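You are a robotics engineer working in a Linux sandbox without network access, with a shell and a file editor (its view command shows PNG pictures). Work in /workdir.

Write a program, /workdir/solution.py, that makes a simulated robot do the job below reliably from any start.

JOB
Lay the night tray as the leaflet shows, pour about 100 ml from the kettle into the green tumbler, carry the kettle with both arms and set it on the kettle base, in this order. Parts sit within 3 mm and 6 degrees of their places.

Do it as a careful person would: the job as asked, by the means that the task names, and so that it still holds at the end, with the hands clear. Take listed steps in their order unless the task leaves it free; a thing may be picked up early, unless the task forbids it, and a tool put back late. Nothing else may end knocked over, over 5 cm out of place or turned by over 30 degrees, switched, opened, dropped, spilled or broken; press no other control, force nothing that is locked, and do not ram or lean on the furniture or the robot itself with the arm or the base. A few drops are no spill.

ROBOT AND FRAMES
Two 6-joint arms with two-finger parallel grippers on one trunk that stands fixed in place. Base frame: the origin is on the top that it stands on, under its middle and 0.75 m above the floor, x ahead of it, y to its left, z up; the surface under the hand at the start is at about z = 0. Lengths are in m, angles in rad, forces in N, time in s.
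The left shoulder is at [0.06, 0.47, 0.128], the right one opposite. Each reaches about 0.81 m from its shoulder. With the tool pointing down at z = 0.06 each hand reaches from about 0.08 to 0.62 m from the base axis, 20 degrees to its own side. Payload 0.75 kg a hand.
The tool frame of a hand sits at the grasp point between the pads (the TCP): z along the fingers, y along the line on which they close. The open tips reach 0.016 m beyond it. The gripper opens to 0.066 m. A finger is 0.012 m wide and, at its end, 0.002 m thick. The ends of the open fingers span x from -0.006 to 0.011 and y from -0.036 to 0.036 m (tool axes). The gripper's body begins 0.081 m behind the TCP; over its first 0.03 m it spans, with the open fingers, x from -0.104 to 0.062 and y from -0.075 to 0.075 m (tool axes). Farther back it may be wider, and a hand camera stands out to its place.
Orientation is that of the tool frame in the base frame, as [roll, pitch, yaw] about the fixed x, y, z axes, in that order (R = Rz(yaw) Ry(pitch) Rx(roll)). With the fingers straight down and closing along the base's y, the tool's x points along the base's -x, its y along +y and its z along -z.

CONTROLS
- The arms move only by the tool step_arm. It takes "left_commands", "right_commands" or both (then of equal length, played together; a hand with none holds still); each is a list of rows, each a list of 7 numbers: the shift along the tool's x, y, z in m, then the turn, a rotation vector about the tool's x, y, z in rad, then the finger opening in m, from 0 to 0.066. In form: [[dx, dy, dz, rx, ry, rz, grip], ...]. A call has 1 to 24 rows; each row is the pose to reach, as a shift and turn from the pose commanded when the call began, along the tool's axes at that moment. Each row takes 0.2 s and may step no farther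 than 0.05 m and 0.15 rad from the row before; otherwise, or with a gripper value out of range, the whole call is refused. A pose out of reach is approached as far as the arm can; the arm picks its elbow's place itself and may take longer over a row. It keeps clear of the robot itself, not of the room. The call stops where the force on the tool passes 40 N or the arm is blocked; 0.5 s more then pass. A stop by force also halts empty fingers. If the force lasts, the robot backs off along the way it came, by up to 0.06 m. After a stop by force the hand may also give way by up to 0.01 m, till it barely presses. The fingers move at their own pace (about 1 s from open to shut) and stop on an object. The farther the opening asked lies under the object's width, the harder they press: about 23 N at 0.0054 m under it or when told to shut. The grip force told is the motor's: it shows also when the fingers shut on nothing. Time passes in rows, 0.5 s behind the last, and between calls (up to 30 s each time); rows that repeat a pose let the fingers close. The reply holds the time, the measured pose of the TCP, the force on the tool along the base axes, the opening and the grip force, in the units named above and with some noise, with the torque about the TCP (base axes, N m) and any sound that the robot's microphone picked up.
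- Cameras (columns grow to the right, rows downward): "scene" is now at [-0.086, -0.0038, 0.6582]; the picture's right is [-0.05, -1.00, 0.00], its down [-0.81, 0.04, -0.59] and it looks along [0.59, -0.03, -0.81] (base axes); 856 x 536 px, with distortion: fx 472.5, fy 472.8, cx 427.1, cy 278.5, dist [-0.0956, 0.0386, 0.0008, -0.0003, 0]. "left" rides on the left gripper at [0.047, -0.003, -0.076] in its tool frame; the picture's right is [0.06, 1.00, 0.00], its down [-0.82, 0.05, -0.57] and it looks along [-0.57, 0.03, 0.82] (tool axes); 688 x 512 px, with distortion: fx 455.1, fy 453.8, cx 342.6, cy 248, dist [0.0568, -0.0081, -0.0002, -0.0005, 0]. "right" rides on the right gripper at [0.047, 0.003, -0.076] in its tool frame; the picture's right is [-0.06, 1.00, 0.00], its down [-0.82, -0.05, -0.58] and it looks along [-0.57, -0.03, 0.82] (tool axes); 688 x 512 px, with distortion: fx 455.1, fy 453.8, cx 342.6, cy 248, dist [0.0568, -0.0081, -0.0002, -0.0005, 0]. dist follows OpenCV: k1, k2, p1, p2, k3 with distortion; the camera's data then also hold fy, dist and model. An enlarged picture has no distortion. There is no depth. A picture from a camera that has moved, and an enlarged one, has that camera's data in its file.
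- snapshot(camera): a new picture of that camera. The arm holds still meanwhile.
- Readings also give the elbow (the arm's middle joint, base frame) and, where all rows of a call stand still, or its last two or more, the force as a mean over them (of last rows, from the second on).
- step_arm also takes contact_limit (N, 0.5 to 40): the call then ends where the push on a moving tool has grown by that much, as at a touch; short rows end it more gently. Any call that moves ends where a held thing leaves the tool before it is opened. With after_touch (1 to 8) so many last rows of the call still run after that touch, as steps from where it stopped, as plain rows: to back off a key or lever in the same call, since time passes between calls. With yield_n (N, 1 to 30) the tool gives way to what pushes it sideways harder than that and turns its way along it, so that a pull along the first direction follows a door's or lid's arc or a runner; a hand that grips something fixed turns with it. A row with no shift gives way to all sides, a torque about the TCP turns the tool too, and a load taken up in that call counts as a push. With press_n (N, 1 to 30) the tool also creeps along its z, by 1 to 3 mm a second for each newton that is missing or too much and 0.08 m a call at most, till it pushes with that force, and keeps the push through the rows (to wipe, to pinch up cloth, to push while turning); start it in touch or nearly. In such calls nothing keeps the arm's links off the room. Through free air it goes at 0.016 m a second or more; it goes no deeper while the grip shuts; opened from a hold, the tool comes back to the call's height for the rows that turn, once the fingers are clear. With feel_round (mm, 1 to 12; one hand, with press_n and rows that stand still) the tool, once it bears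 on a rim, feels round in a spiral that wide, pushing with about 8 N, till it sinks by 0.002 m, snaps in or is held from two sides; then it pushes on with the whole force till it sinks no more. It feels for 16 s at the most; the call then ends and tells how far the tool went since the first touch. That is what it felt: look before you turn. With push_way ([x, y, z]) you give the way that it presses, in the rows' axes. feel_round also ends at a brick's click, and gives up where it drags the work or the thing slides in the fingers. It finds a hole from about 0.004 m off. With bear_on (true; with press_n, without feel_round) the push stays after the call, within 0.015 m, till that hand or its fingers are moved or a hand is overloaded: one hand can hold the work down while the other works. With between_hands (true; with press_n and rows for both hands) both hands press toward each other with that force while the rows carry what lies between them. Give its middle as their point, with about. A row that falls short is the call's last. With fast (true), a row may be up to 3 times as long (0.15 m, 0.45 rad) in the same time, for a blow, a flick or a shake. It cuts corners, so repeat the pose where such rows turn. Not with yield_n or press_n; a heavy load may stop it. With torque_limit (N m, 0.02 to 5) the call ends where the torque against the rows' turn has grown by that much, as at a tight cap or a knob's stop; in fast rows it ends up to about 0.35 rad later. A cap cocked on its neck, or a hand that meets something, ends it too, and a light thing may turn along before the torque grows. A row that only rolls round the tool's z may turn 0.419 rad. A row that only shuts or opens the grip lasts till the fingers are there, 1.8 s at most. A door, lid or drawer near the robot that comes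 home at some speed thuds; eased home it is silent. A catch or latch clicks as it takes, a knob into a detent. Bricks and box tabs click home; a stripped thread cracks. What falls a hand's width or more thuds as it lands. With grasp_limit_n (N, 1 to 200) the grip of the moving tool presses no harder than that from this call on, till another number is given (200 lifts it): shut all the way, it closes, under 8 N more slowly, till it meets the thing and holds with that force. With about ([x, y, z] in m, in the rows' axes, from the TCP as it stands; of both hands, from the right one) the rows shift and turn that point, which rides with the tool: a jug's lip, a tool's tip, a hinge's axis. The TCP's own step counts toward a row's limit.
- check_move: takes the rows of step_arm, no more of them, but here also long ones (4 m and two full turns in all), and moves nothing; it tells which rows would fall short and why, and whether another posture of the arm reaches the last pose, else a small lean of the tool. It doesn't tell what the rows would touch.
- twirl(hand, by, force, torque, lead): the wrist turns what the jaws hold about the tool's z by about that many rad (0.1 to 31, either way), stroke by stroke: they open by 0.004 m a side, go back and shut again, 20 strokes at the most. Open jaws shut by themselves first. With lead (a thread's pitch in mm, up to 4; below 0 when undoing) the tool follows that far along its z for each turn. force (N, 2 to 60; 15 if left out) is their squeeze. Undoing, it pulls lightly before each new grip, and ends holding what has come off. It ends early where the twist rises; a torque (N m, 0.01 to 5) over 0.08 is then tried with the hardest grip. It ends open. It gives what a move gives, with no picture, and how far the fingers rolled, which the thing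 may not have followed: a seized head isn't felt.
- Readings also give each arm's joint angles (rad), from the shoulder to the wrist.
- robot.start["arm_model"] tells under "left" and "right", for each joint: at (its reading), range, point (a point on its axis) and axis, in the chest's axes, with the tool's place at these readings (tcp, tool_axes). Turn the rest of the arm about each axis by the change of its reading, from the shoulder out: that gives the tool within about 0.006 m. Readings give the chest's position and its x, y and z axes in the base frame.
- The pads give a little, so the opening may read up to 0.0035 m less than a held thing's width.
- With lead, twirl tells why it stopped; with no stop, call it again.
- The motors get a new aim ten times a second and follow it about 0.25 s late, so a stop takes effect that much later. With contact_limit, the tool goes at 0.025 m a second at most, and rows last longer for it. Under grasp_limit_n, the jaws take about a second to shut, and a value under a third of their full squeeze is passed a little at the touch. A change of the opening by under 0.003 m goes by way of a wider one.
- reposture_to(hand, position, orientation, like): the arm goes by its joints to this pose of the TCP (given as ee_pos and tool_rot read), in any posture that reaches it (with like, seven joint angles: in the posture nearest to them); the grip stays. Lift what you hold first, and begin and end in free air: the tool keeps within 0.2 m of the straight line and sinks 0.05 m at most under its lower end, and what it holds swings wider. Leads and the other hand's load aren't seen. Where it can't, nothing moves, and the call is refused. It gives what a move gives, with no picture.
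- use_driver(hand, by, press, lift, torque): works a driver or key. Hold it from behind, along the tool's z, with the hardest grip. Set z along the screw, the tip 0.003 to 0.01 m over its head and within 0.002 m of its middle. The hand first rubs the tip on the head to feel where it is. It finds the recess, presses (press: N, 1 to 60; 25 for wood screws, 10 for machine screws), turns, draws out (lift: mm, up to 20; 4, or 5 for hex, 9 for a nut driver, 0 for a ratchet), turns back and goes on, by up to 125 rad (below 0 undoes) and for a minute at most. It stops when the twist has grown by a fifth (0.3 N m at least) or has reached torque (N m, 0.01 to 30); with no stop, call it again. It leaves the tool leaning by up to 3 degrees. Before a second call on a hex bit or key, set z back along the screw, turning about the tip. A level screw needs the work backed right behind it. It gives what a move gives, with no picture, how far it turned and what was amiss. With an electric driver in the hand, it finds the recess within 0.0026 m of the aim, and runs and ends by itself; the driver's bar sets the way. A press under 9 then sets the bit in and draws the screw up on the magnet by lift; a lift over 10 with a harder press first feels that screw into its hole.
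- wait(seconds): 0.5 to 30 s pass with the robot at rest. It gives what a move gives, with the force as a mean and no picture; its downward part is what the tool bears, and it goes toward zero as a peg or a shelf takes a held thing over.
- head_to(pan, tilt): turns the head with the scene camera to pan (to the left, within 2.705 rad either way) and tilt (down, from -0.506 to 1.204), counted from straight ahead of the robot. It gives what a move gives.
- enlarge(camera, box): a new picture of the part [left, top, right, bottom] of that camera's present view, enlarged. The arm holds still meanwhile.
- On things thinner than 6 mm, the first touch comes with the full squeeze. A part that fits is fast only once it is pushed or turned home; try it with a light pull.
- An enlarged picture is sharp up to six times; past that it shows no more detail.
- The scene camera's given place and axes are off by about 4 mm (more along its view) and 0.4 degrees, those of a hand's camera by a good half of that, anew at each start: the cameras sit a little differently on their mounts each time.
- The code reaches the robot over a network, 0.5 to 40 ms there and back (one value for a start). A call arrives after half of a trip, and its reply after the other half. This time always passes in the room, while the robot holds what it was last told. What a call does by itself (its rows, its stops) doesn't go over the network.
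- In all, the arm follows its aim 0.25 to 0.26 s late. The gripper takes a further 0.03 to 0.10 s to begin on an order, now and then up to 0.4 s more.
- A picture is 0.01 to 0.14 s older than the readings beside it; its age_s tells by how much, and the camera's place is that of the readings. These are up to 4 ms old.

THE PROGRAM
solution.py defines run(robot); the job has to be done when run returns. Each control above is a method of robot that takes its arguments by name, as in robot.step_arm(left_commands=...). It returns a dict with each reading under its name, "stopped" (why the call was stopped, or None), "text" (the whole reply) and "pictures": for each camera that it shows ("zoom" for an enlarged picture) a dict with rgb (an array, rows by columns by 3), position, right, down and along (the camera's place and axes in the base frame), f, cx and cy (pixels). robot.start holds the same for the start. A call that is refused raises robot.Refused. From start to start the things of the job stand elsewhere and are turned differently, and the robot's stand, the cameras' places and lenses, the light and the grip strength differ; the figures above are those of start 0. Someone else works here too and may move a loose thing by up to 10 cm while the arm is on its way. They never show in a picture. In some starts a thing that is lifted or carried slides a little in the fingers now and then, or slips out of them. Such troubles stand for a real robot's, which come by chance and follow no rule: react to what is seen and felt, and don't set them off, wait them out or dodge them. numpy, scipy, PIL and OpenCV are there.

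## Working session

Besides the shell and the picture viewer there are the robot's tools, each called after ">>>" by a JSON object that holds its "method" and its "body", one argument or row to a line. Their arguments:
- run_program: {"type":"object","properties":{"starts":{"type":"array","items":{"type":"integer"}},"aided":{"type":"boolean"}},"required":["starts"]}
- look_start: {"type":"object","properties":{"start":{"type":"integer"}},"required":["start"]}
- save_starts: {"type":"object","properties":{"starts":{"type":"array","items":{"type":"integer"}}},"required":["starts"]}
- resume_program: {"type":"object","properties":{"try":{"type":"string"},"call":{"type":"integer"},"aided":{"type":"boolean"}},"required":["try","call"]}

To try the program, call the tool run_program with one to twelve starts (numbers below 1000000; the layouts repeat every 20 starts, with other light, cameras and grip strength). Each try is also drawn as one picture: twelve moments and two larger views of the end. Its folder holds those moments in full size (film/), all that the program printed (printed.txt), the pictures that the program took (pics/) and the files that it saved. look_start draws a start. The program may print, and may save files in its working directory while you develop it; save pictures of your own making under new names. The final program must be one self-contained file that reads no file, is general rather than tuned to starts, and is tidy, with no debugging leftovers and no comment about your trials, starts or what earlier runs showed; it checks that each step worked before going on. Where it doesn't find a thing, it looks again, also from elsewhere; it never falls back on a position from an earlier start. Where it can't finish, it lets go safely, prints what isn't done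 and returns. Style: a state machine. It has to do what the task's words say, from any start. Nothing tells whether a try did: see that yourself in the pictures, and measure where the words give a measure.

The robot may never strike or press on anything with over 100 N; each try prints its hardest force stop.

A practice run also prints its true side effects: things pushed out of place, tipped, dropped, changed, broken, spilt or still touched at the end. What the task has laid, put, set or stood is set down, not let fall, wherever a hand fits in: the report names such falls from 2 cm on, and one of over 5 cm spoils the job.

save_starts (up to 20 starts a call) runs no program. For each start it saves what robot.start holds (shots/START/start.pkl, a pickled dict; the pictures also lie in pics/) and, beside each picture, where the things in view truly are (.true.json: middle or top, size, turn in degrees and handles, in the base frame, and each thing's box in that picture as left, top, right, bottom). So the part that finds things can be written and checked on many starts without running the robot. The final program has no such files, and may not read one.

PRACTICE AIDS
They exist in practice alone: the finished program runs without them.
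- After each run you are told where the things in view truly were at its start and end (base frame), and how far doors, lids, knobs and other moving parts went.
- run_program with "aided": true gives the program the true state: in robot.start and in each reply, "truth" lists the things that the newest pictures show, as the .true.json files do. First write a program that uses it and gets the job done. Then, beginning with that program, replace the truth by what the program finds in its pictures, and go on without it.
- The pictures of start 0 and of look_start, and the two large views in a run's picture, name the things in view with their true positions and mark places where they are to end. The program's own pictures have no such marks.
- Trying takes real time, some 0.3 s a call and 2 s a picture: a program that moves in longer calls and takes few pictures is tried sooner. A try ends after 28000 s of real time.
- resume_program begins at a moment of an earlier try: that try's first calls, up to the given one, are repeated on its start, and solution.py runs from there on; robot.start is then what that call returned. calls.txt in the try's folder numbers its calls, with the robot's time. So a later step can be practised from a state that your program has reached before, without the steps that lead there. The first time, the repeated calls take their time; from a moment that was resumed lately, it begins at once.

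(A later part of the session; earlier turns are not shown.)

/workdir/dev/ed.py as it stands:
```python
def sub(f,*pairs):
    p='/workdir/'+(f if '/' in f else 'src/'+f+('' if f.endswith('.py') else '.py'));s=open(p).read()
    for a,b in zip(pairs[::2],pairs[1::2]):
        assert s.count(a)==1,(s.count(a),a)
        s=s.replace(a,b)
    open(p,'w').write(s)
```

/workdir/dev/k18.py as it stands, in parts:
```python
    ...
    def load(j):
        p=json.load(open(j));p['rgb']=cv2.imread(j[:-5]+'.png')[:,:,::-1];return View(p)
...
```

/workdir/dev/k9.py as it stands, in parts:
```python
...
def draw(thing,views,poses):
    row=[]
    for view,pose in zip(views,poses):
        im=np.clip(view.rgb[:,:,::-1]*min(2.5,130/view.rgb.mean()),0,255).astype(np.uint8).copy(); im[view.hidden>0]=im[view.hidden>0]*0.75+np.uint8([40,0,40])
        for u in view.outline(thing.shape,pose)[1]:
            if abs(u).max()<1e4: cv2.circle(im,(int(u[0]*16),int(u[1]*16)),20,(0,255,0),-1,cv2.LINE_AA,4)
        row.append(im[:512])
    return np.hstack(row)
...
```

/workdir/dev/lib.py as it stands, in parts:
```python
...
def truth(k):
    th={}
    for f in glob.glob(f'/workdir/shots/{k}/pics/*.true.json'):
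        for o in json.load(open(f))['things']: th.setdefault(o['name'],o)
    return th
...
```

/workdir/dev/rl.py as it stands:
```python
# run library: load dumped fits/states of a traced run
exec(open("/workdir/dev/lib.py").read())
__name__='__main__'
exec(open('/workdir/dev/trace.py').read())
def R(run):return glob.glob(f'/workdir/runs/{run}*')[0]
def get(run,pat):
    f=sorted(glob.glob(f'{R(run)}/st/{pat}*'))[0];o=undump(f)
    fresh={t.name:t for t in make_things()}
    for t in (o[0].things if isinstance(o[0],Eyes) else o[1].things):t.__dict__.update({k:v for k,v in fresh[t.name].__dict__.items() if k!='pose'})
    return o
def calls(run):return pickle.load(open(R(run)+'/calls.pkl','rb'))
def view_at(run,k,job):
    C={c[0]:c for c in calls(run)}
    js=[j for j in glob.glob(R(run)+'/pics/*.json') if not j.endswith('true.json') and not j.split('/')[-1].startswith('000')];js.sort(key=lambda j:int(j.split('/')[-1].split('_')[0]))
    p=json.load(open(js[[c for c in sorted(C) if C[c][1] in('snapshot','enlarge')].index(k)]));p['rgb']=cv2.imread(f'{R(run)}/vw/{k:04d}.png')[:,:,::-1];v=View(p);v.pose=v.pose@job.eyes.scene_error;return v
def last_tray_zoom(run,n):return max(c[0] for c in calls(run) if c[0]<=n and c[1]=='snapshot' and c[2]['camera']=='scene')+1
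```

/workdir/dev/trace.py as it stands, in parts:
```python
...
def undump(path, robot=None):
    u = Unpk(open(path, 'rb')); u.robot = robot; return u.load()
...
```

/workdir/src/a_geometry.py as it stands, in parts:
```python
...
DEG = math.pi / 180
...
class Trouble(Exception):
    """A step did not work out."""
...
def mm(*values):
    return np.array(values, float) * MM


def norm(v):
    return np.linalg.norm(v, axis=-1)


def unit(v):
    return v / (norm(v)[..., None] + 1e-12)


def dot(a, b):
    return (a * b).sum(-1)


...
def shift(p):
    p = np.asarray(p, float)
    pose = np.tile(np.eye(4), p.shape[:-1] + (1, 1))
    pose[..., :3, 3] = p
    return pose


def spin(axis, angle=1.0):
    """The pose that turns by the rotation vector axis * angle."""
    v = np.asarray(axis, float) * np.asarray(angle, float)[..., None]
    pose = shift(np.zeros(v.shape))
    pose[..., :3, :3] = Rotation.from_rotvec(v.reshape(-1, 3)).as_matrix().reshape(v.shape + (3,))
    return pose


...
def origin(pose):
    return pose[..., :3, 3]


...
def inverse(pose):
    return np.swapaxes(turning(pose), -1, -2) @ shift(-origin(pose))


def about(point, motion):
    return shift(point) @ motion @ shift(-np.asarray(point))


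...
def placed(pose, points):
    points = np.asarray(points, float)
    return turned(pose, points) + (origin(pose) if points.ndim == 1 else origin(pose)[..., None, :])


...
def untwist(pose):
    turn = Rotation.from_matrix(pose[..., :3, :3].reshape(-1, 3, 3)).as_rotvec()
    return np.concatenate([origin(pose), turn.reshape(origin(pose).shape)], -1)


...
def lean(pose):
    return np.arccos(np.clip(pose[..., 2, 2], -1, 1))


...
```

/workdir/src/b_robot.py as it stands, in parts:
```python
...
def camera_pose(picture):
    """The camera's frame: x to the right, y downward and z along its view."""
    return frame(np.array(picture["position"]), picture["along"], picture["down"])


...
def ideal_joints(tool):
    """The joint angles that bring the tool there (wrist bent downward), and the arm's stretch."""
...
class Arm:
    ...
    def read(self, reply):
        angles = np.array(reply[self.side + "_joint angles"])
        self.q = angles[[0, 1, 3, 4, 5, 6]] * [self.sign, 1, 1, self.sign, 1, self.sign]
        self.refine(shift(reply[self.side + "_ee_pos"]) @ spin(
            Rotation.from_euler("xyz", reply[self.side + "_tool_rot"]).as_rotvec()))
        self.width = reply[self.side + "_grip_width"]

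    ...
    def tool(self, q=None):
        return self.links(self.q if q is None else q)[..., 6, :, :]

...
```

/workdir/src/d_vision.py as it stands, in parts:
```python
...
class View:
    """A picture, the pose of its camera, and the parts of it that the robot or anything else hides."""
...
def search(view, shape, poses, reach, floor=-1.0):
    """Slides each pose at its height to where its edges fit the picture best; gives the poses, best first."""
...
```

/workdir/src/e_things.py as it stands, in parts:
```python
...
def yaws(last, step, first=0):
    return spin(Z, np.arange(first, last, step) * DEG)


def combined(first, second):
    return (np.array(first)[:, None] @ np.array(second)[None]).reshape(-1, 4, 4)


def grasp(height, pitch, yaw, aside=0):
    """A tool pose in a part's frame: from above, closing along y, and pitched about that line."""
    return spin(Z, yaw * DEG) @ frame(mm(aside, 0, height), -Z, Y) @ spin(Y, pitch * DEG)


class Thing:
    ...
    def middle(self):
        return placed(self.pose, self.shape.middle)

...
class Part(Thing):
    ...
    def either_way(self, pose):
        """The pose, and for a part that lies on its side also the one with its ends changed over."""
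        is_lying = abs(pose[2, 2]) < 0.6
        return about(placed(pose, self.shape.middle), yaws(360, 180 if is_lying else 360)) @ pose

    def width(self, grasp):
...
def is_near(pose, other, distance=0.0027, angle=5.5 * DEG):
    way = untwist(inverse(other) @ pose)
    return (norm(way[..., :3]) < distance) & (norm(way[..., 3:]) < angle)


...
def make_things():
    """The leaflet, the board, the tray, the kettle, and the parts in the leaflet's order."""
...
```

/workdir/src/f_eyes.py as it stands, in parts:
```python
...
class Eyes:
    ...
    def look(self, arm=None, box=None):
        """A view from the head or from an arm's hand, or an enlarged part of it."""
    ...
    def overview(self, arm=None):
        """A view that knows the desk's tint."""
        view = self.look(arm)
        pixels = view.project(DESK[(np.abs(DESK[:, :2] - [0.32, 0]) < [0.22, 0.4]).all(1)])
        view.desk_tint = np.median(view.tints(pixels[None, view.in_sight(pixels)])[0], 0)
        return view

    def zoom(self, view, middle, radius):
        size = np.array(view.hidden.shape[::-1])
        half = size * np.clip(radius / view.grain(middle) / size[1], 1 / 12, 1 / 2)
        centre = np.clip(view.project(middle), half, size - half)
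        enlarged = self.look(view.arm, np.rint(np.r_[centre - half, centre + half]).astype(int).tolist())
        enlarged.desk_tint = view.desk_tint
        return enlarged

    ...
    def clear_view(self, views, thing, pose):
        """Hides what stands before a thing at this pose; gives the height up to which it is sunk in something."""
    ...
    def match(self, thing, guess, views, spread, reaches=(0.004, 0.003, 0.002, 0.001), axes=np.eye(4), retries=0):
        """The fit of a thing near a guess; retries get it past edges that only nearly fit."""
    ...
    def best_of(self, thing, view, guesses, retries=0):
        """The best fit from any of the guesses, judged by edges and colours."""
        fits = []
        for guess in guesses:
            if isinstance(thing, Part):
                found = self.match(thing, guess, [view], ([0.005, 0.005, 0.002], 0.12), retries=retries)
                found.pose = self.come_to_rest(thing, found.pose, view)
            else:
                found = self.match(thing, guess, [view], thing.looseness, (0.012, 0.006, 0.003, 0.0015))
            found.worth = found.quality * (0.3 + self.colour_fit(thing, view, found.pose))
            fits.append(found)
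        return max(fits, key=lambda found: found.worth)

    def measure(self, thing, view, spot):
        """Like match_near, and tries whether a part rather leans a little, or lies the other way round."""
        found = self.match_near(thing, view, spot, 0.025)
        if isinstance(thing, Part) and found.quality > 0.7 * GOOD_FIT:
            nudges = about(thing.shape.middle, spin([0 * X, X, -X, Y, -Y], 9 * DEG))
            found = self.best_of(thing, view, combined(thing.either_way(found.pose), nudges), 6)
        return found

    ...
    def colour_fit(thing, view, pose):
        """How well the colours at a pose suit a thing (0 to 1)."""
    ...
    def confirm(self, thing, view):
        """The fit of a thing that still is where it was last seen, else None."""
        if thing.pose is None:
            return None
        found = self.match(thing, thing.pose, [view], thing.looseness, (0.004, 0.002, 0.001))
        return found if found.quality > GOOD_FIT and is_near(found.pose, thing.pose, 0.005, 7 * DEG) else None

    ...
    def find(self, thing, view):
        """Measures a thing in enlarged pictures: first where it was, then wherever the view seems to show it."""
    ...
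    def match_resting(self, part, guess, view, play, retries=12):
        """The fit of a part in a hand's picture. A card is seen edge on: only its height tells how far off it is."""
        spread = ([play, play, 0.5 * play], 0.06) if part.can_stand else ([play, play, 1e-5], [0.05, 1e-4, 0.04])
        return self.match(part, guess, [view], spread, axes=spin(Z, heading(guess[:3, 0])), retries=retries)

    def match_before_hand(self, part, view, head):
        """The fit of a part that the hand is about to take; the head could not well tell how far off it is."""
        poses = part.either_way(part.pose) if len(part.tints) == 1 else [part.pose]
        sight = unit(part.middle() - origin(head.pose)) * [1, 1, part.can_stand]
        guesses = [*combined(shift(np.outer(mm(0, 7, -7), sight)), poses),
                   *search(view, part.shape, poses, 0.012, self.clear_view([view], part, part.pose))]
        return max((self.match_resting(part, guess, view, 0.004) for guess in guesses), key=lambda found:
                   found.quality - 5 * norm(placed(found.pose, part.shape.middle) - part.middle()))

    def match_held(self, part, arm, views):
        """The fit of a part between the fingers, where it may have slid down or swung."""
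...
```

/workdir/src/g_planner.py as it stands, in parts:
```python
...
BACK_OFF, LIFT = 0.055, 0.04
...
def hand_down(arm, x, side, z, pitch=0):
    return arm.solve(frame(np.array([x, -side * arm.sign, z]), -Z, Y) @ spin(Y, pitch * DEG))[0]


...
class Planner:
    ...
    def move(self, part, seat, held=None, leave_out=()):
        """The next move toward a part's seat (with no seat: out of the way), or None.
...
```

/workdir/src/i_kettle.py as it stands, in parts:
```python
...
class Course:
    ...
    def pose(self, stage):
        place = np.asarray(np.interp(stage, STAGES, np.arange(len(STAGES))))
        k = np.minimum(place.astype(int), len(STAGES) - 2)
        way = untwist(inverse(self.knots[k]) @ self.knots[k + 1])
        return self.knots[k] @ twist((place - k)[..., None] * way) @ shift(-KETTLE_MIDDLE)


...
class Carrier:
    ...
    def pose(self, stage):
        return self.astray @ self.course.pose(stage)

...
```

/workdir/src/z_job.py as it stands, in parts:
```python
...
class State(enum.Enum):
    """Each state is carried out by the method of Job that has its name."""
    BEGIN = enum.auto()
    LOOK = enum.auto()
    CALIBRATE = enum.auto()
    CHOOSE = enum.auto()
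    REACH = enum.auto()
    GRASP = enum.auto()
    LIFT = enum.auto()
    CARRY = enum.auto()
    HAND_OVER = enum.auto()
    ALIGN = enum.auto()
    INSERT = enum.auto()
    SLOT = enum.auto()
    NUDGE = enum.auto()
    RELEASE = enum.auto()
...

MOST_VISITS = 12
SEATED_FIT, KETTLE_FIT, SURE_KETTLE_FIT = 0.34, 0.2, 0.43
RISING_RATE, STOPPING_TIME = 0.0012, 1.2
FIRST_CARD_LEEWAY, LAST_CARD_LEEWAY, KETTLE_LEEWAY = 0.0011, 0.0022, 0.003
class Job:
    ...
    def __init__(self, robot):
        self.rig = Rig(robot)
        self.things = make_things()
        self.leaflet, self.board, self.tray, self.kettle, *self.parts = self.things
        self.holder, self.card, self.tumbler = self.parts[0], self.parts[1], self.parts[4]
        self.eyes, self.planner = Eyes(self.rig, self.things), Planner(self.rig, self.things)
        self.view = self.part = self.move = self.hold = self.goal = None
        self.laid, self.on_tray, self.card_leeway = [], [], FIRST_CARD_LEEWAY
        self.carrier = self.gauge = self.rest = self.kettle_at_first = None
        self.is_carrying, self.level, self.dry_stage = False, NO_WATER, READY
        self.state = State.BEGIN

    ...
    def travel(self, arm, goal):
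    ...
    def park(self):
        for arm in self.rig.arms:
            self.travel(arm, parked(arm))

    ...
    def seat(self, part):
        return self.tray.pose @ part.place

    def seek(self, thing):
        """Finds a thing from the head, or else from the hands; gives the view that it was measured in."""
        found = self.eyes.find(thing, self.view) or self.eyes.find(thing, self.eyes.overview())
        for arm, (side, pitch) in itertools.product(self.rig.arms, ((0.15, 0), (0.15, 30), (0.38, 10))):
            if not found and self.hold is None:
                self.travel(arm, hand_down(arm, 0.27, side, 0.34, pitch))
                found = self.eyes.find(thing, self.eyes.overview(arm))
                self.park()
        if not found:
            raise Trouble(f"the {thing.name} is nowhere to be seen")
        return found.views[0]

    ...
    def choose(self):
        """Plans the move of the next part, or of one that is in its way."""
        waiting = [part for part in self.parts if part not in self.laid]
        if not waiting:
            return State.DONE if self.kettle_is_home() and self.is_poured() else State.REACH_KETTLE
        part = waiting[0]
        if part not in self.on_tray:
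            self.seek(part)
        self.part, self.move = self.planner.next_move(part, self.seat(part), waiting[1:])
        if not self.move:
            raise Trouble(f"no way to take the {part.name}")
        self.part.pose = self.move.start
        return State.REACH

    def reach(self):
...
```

```bash
cd /workdir && cat > dev/m2.py <<'E'
exec(open('/workdir/dev/rl.py').read())
np.set_printoptions(precision=3)
name,job=get('024_start128','s0215_reach')
def pic(run,n):
    f=glob.glob(f'{R(run)}/pics/{n:03d}_*.json');f=[x for x in f if not x.endswith('true.json')][0];p=json.load(open(f));p['rgb']=cv2.imread(f[:-5]+'.png')[:,:,::-1];return p
tum=job.tumbler;eyes=job.eyes;P=job.planner;arm=job.move.arm
class Rb:
    def snapshot(s,camera):return dict(pictures={camera:s.p})
    def enlarge(s,camera,box):return dict(pictures={'zoom':s.z})
rb=job.rig.robot=Rb()
q0=arm.q.copy();w0=arm.width
rb.p=pic('023_start128',279);arm.q=ideal_joints(inverse(arm.shoulder)@camera_pose(rb.p)@inverse(arm.mount))[0];arm.width=.066
v=eyes.look(arm)
print('start',origin(tum.pose)*1e3,tum.pose[:3,2],'tool',origin(arm.tool())*1e3,arm.tool()[:3,2], 'hover',origin(tum.pose@job.move.grasp@job.move.roll@shift(-BACK_OFF*Z))*1e3)
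m=eyes.match_before_hand(tum,v,job.view);print('hand',m.quality,origin(m.pose)*1e3,m.pose[:3,2],is_near(m.pose,job.move.start,.018,12*DEG))
cv2.imwrite('v/a.png',draw(v,tum.shape,m.pose))
tum.pose=m.pose;arm.q=q0;arm.width=w0
for n in (282,285,288):
    rb.p=pic('023_start128',n);rb.z=pic('023_start128',n+2);view=eyes.overview()
    print([ (t.name,bool(eyes.confirm(t,view))) for t in job.things])
    f=eyes.confirm(tum,eyes.zoom(view,tum.middle(),.08));print(f and (f.quality,origin(f.pose)*1e3,f.pose[:3,2]))
    if f:tum.pose=f.pose
    mv=P.move(tum,job.seat(tum));print(mv and mv.cost)
# the leaflet in the failed run
lf=job.leaflet;print('024 leaflet',origin(lf.pose)*1e3,untwist(lf.pose)[3:]/DEG)
for n in (9,10):
    v=View(pic('023_start128',n));v.pose=v.pose@eyes.scene_error;v.desk_tint=job.view.desk_tint;keep=lf.pose;lf.pose=None
    m=eyes.measure(lf,v,placed(keep,lf.shape.middle));print(n,m.quality,origin(m.pose)*1e3,untwist(m.pose)[3:]/DEG);lf.pose=keep
print([ (o['name'],o['centre'],o['yaw'],o.get('size')) for o in truth(8).values() if 'leaf' in o['name'] or 'tumb' in o['name']])
E
time python dev/m2.py; cut -c1-30 runs/023_start128/calls.txt | sed -n 1,20p
```

```text
start [378.517 -89.486  29.758] [ 0.997  0.081 -0.004] tool [404.541 -75.988  84.167] [ 0.012 -0.194 -0.981] hover [406.664 -87.766  84.656]
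hand 0.6730644890474323 [490.687 -77.452  36.504] [-0.967 -0.125 -0.224] False
[('leaflet', True), ('board', True), ('tray', True), ('kettle', True), ('card holder', True), ('card', True), ('tin', True), ('honey jar', True), ('tumbler', True)]
(np.float64(0.46734077928382495), array([491.17 , -79.109,  35.304]), array([-0.973, -0.106, -0.203]))
None
[('leaflet', True), ('board', True), ('tray', True), ('kettle', True), ('card holder', True), ('card', True), ('tin', True), ('honey jar', True), ('tumbler', True)]
(np.float64(0.45823139132487023), array([492.253, -79.581,  33.354]), array([-0.981, -0.097, -0.169]))
None
[('leaflet', True), ('board', True), ('tray', True), ('kettle', True), ('card holder', True), ('card', True), ('tin', True), ('honey jar', True), ('tumbler', True)]
(np.float64(0.4977716592671114), array([492.736, -79.328,  31.865]), array([-0.985, -0.105, -0.139]))
None
024 leaflet [ 512.92  -329.983    6.145] [ -0.472   0.133 -89.946]
9 0.7581662018310947 [ 512.955 -329.748    6.045] [ -0.462   0.201 -89.872]
10 0.6629836829409791 [ 520.653 -331.53    -2.755] [  0.177   0.139 -89.63 ]
[('green tumbler', [0.434, -0.079, 0.028], -86.0, [0.059, 0.058, 0.11]), ('night tray leaflet', [0.512, -0.325, 0.133], -90.0, [0.42, 0.193, 0.265])]
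1 1.9 s reposture_to
2 3.2 s reposture_to
3 4.3 s head_to
4 4.3 s snapshot
5 8.5 s enlarge
6 8.9 s enlarge
7 9.0 s snapshot
8 9.1 s enlarge
9 10.3 s enlarge
10 12.2 s enlarge
11 14.5 s enlarge
12 17.7 s enlarge
13 25.5 s enlarge
14 30.8 s enlarge
15 33.8 s enlarge
16 40.9 s step_arm
17 41.9 s wait
18 42.0 s snapshot
19 47.2 s step_arm
20 51.7 s step_arm
real	0m6.992s
user	0m6.682s
sys	0m0.460s
```

View /workdir/v/a.png

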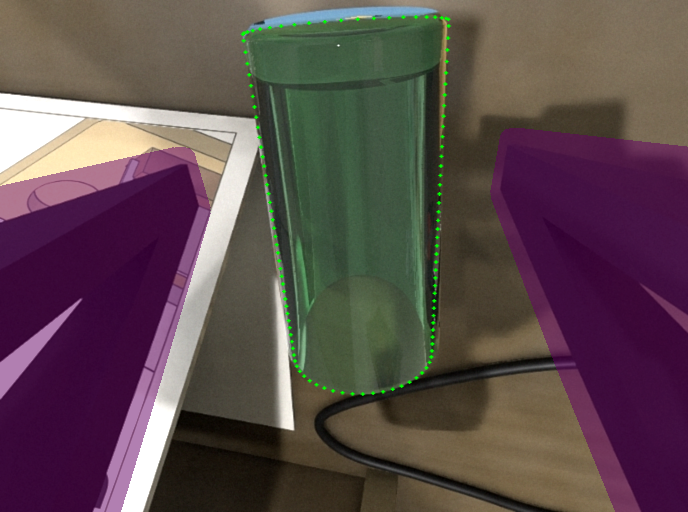

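```bash
cd /workdir
ls runs/*/st/*match_before_hand_tumbler* runs/*/st/*match_before_hand_holder* | wc -l
cat > dev/m3.py <<'E'
exec(open('/workdir/dev/rl.py').read())
np.set_printoptions(precision=2)
fresh={t.name:t for t in make_things()}
def load2(f):
    o=undump(f)
    for t in o[0].things:t.__dict__.update({k:v for k,v in fresh[t.name].__dict__.items() if k!='pose'})
    return o
def table(eyes,part,view,head,zoom):
    out=[]
    for pose in part.either_way(part.pose):
        sight=unit(part.middle()-origin(head.pose))*[1,1,1]
        gs=[*combined(shift(np.outer(mm(0,7,-7),sight)),[pose]),*search(view,part.shape,[pose],.012,eyes.clear_view([view],part,part.pose))]
        m=max((eyes.match_resting(part,g,view,.004) for g in gs),key=lambda f:f.quality-5*norm(placed(f.pose,part.shape.middle)-part.middle()))
        h=eyes.match(part,pose,[zoom],part.looseness,retries=6) if zoom else None
        out.append(f"hand q{m.quality:.2f} d{norm(placed(m.pose,part.shape.middle)-part.middle())*1e3:3.0f} az{np.arcsin(m.pose[2,2])/DEG:4.0f} head q{h.quality if h else 0:.2f}")
    return ' | '.join(out)+f' az0 {np.arcsin(part.pose[2,2])/DEG:.0f}'
if __name__=='__main__':
  for f in sorted(glob.glob('runs/*/st/*match_before_hand_tumbler*')+glob.glob('runs/*/st/*match_before_hand_holder*')):
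    try:eyes,part,a,k=load2(f)
    except Exception as e:continue
    if abs(part.pose[2,2])>.6 or len(a)<2:continue
    run=f.split('/')[1];n=int(f.split('/')[-1][1:5])
    try:
        C=[c for c in calls(run) if c[0]<n and c[1]=='enlarge' and c[2]['camera']=='scene'][-1][0]
        class J:pass
        J.eyes=eyes;zoom=view_at(run,C,J)
    except Exception as e:zoom=None
    print(run,n,part.name[-6:],table(eyes,part,a[0],a[1],zoom),flush=True)
E
time timeout 550 python dev/m3.py
```

```text
85
015_start48 246 umbler hand q0.51 d  2 az  -4 head q0.50 | hand q0.74 d  2 az   1 head q0.64 az0 -0
015_start48 248 umbler hand q0.52 d 13 az  -4 head q0.48 | hand q0.73 d  4 az   2 head q0.65 az0 -3
016_start61 222 umbler hand q0.74 d  4 az   3 head q0.69 | hand q0.63 d  1 az  -9 head q0.48 az0 1
016_start61 254 umbler hand q0.79 d  3 az   3 head q0.66 | hand q0.67 d  2 az  -3 head q0.41 az0 7
016_start61 256 umbler hand q0.81 d  0 az   2 head q0.73 | hand q0.67 d  4 az  -3 head q0.52 az0 3
016_start68 217 umbler hand q0.66 d  5 az   5 head q0.71 | hand q0.65 d  6 az -15 head q0.47 az0 -0
016_start68 219 umbler hand q0.64 d  1 az   5 head q0.62 | hand q0.52 d  3 az  -7 head q0.44 az0 5
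016_start68 240 umbler hand q0.63 d  3 az   3 head q0.63 | hand q0.54 d  4 az  -9 head q0.49 az0 4
016_start68 267 umbler hand q0.80 d  1 az   2 head q0.79 | hand q0.68 d  1 az  -4 head q0.58 az0 1
016_start73 192 umbler hand q0.71 d  3 az   2 head q0.68 | hand q0.54 d  2 az  -2 head q0.44 az0 1
021_start71 246 umbler hand q0.64 d  1 az   6 head q0.67 | hand q0.59 d  5 az -13 head q0.47 az0 2
021_start71 248 umbler hand q0.66 d  5 az   4 head q0.67 | hand q0.52 d  2 az  -7 head q0.48 az0 6
021_start71 276 umbler hand q0.83 d  1 az   2 head q0.80 | hand q0.67 d  3 az  -4 head q0.55 az0 4
021_start71 278 umbler hand q0.81 d  0 az   2 head q0.80 | hand q0.64 d  2 az  -4 head q0.55 az0 2
021_start81 192 umbler hand q0.74 d  3 az   1 head q0.66 | hand q0.60 d  2 az  -7 head q0.45 az0 3
021_start81 222 umbler hand q0.77 d  3 az   2 head q0.64 | hand q0.64 d  3 az  -3 head q0.42 az0 8
021_start81 224 umbler hand q0.78 d  0 az   2 head q0.71 | hand q0.67 d  3 az  -3 head q0.55 az0 2
021_start88 239 umbler hand q0.71 d  3 az   5 head q0.70 | hand q0.62 d  6 az -11 head q0.51 az0 2
021_start88 269 umbler hand q0.78 d  1 az   2 head q0.75 | hand q0.64 d  2 az  -4 head q0.53 az0 1
021_start93 192 umbler hand q0.79 d  1 az   3 head q0.69 | hand q0.60 d  2 az  -4 head q0.50 az0 1
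021_start93 223 umbler hand q0.81 d  1 az   2 head q0.72 | hand q0.66 d  3 az  -4 head q0.54 az0 3
024_start128 218 umbler hand q0.74 d  2 az   3 head q0.74 | hand q0.61 d  3 az -16 head q0.49 az0 -0
024_start128 246 umbler hand q0.81 d  3 az   2 head q0.78 | hand q0.68 d  3 az  -4 head q0.52 az0 0
real	0m27.826s
user	0m27.486s
sys	0m0.256s
```

```bash
cd /workdir && cat > dev/m4.py <<'E'
exec(open('/workdir/dev/m3.py').read().split("if __name__")[0])
name,job=get('024_start128','s0215_reach')
def pic(run,n):
    f=glob.glob(f'{R(run)}/pics/{n:03d}_*.json');f=[x for x in f if not x.endswith('true.json')][0];p=json.load(open(f));p['rgb']=cv2.imread(f[:-5]+'.png')[:,:,::-1];return p
tum=job.tumbler;eyes=job.eyes;arm=job.move.arm
class Rb:
    def snapshot(s,camera):return dict(pictures={camera:s.p})
rb=job.rig.robot=Rb()
rb.p=pic('023_start128',279);arm.q=ideal_joints(inverse(arm.shoulder)@camera_pose(rb.p)@inverse(arm.mount))[0];arm.width=.066
v=eyes.look(arm)
print(table(eyes,tum,v,job.view,None))
m=eyes.match_before_hand(tum,v,job.view);print('chosen',m.quality,origin(m.pose)*1e3,m.pose[:3,2])
eyes,holder,a,k=get('024_start131','f0012')
m=eyes.measure(holder,*a);print('holder',m.quality,m.worth,lean(m.pose)/DEG,origin(m.pose)*1e3)
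mid=placed(m.pose,holder.shape.middle)
nudges=about(holder.shape.middle,spin([0*X,X,-X,Y,-Y],9*DEG))
for ax in (0,1):
    g=about(mid,spin(m.pose[:3,ax],math.pi))@m.pose
    f=eyes.best_of(holder,a[0],combined([g],nudges),6);print('flip',ax,f.quality,f.worth,lean(f.pose)/DEG,origin(f.pose)*1e3)
cv2.imwrite('v/a.png',np.hstack([draw(a[0],holder.shape,m.pose),draw(a[0],holder.shape,f.pose)]))
E
time python dev/m4.py
```

```text
hand q0.66 d  5 az   5 head q0.00 | hand q0.67 d  7 az -13 head q0.00 az0 -0
chosen 0.6730644890474323 [490.69 -77.45  36.5 ] [-0.97 -0.12 -0.22]
holder 0.7437211640117126 0.30985024884603873 169.7001103758281 [ 168.71 -120.7    35.01]
flip 0 0.7638738937268238 0.3287901170790421 10.00186589356655 [ 174.   -120.74    5.37]
flip 1 0.7638738937268347 0.3287901170790468 10.001865893569773 [ 174.   -120.74    5.37]
real	0m4.212s
user	0m4.083s
sys	0m0.116s
```

View /workdir/v/a.png

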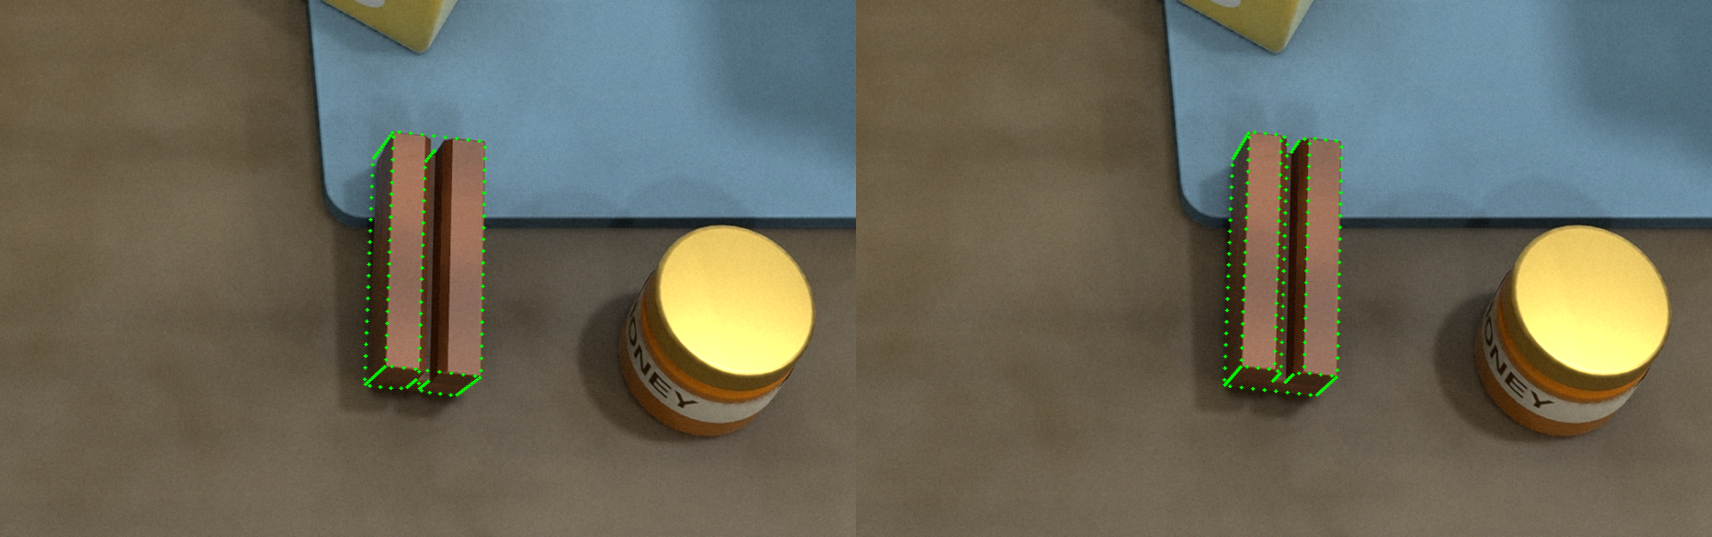

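```bash
cd /workdir && cat dev/ed.py && cat > dev/e23.py <<'E'
from ed import *
sub('e_things','''        """The pose, and for a part that lies on its side also the one with its ends changed over."""
        is_lying = abs(pose[2, 2]) < 0.6
        return about(placed(pose, self.shape.middle), yaws(360, 180 if is_lying else 360)) @ pose
''','''        """The pose, and for a part that does not stand upright also the one with its ends changed over."""
        axis = Z if abs(pose[2, 2]) < 0.6 else pose[:3, 0]
        turns = spin(axis, np.arange(2 if pose[2, 2] < 0.6 else 1) * math.pi)
        return about(placed(pose, self.shape.middle), turns) @ pose
''')
sub('f_eyes','''        """The best fit from any of the guesses, judged by edges and colours."""
''','''        """The best fit from any of the guesses, judged by edges and colours.

        An upturned part has fewer edges to show and fits too easily, so it counts for less."""
''','''            found.worth = found.quality * (0.3 + self.colour_fit(thing, view, found.pose))
''','''            found.worth = found.quality * (0.3 + self.colour_fit(thing, view, found.pose))
            found.worth *= 0.85 if found.pose[2, 2] < -0.6 else 1
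''','''        """The fit of a part that the hand is about to take; the head could not well tell how far off it is."""
''','''        """The fit of a part that the hand is about to take; the head could not well tell how far off it is.

        The head tells a part's ends apart better than the hand does: only a far better fit changes them over."""
''','''                   found.quality - 5 * norm(placed(found.pose, part.shape.middle) - part.middle()))
''','''                   found.quality - 5 * norm(placed(found.pose, part.shape.middle) - part.middle())
                   + 0.06 * np.sign(dot(found.pose[:3, 2], part.pose[:3, 2])))
''')
sub('z_job','''    CHOOSE = enum.auto()
''','''    CHOOSE = enum.auto()
    LOOK_AGAIN = enum.auto()
''','''MOST_VISITS = 12
''','''MOST_VISITS = 12
LOOKOUTS = (0.15, 0), (0.15, 30), (0.38, 10)  # how far aside a hand looks at the desk from, and at what pitch
''','''        self.view = self.part = self.move = self.hold = self.goal = None
''','''        self.lookouts = list(itertools.product(self.rig.arms, LOOKOUTS))
        self.view = self.part = self.move = self.hold = self.goal = None
        self.doubts = 0
''','''    def seek(self, thing):
''','''    def find_from_hand(self, thing, arm, lookout):
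        side, pitch = lookout
        self.travel(arm, hand_down(arm, 0.27, side, 0.34, pitch))
        found = self.eyes.find(thing, self.eyes.overview(arm))
        self.park()
        return found

    def seek(self, thing):
''','''        for arm, (side, pitch) in itertools.product(self.rig.arms, ((0.15, 0), (0.15, 30), (0.38, 10))):
            if not found and self.hold is None:
                self.travel(arm, hand_down(arm, 0.27, side, 0.34, pitch))
                found = self.eyes.find(thing, self.eyes.overview(arm))
                self.park()
''','''        for arm, lookout in self.lookouts:
            if not found and self.hold is None:
                found = self.find_from_hand(thing, arm, lookout)
''','''            raise Trouble(f"no way to take the {part.name}")
        self.part.pose = self.move.start
        return State.REACH
''','''            print(f"choose: no way to take the {part.name}")
            return State.LOOK_AGAIN
        self.part.pose = self.move.start
        return State.REACH

    def look_again(self):
        """A part that no hand can take may have been misread: the head and the hands in turn measure it anew."""
        self.part.pose = None
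        self.doubts += 1
        if self.doubts % 2 == 0:
            self.find_from_hand(self.part, *self.lookouts[self.doubts // 2 * 5 % len(self.lookouts)])
        return State.LOOK
''')
E
cd dev && python e23.py; cd ..; python dev/m4.py; cat runs/023_start106/printed.txt; wc -l runs/023_*/calls.txt; awk '$4=="wait"{printf "%s ",$1}' runs/023_start106/calls.txt | cut -c1-900
```

```text
def sub(f,*pairs):
    p='/workdir/'+(f if '/' in f else 'src/'+f+('' if f.endswith('.py') else '.py'));s=open(p).read()
    for a,b in zip(pairs[::2],pairs[1::2]):
        assert s.count(a)==1,(s.count(a),a)
        s=s.replace(a,b)
    open(p,'w').write(s)
hand q0.66 d  5 az   5 head q0.00 | hand q0.67 d  7 az -13 head q0.00 az0 -0
chosen 0.6613268530769542 [382.02 -89.94  20.33] [0.99 0.11 0.09]
holder 0.7573242683412257 0.32623547947430953 9.927027768997135 [ 174.02 -120.79    5.32]
flip 0 0.7485942803621201 0.2648796537205376 169.7126225018354 [ 168.7 -120.7   35. ]
flip 1 0.748594280362118 0.2648796537205369 169.71262250183656 [ 168.7 -120.7   35. ]
105 ml are in the tumbler
   427 runs/023_start105/calls.txt
   916 runs/023_start106/calls.txt
   429 runs/023_start109/calls.txt
   444 runs/023_start110/calls.txt
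   454 runs/023_start112/calls.txt
   459 runs/023_start115/calls.txt
   465 runs/023_start117/calls.txt
   472 runs/023_start118/calls.txt
   280 runs/023_start128/calls.txt
    94 runs/023_start131/calls.txt
   443 runs/023_start137/calls.txt
   507 runs/023_start139/calls.txt
  5390 total
17 21 25 30 33 38 45 49 55 60 64 68 82 101 113 132 146 162 178 200 212 235 250 267 284 314 318 322 326 330 334 338 342 346 350 354 358 362 366 368 370 373 375 377 380 382 384 387 389 391 393 395 397 399 401 404 407 409 411 413 416 418 421 423 426 430 472 492 539 561 596 617 664 685 732 752 799 819 855 877 908 
```

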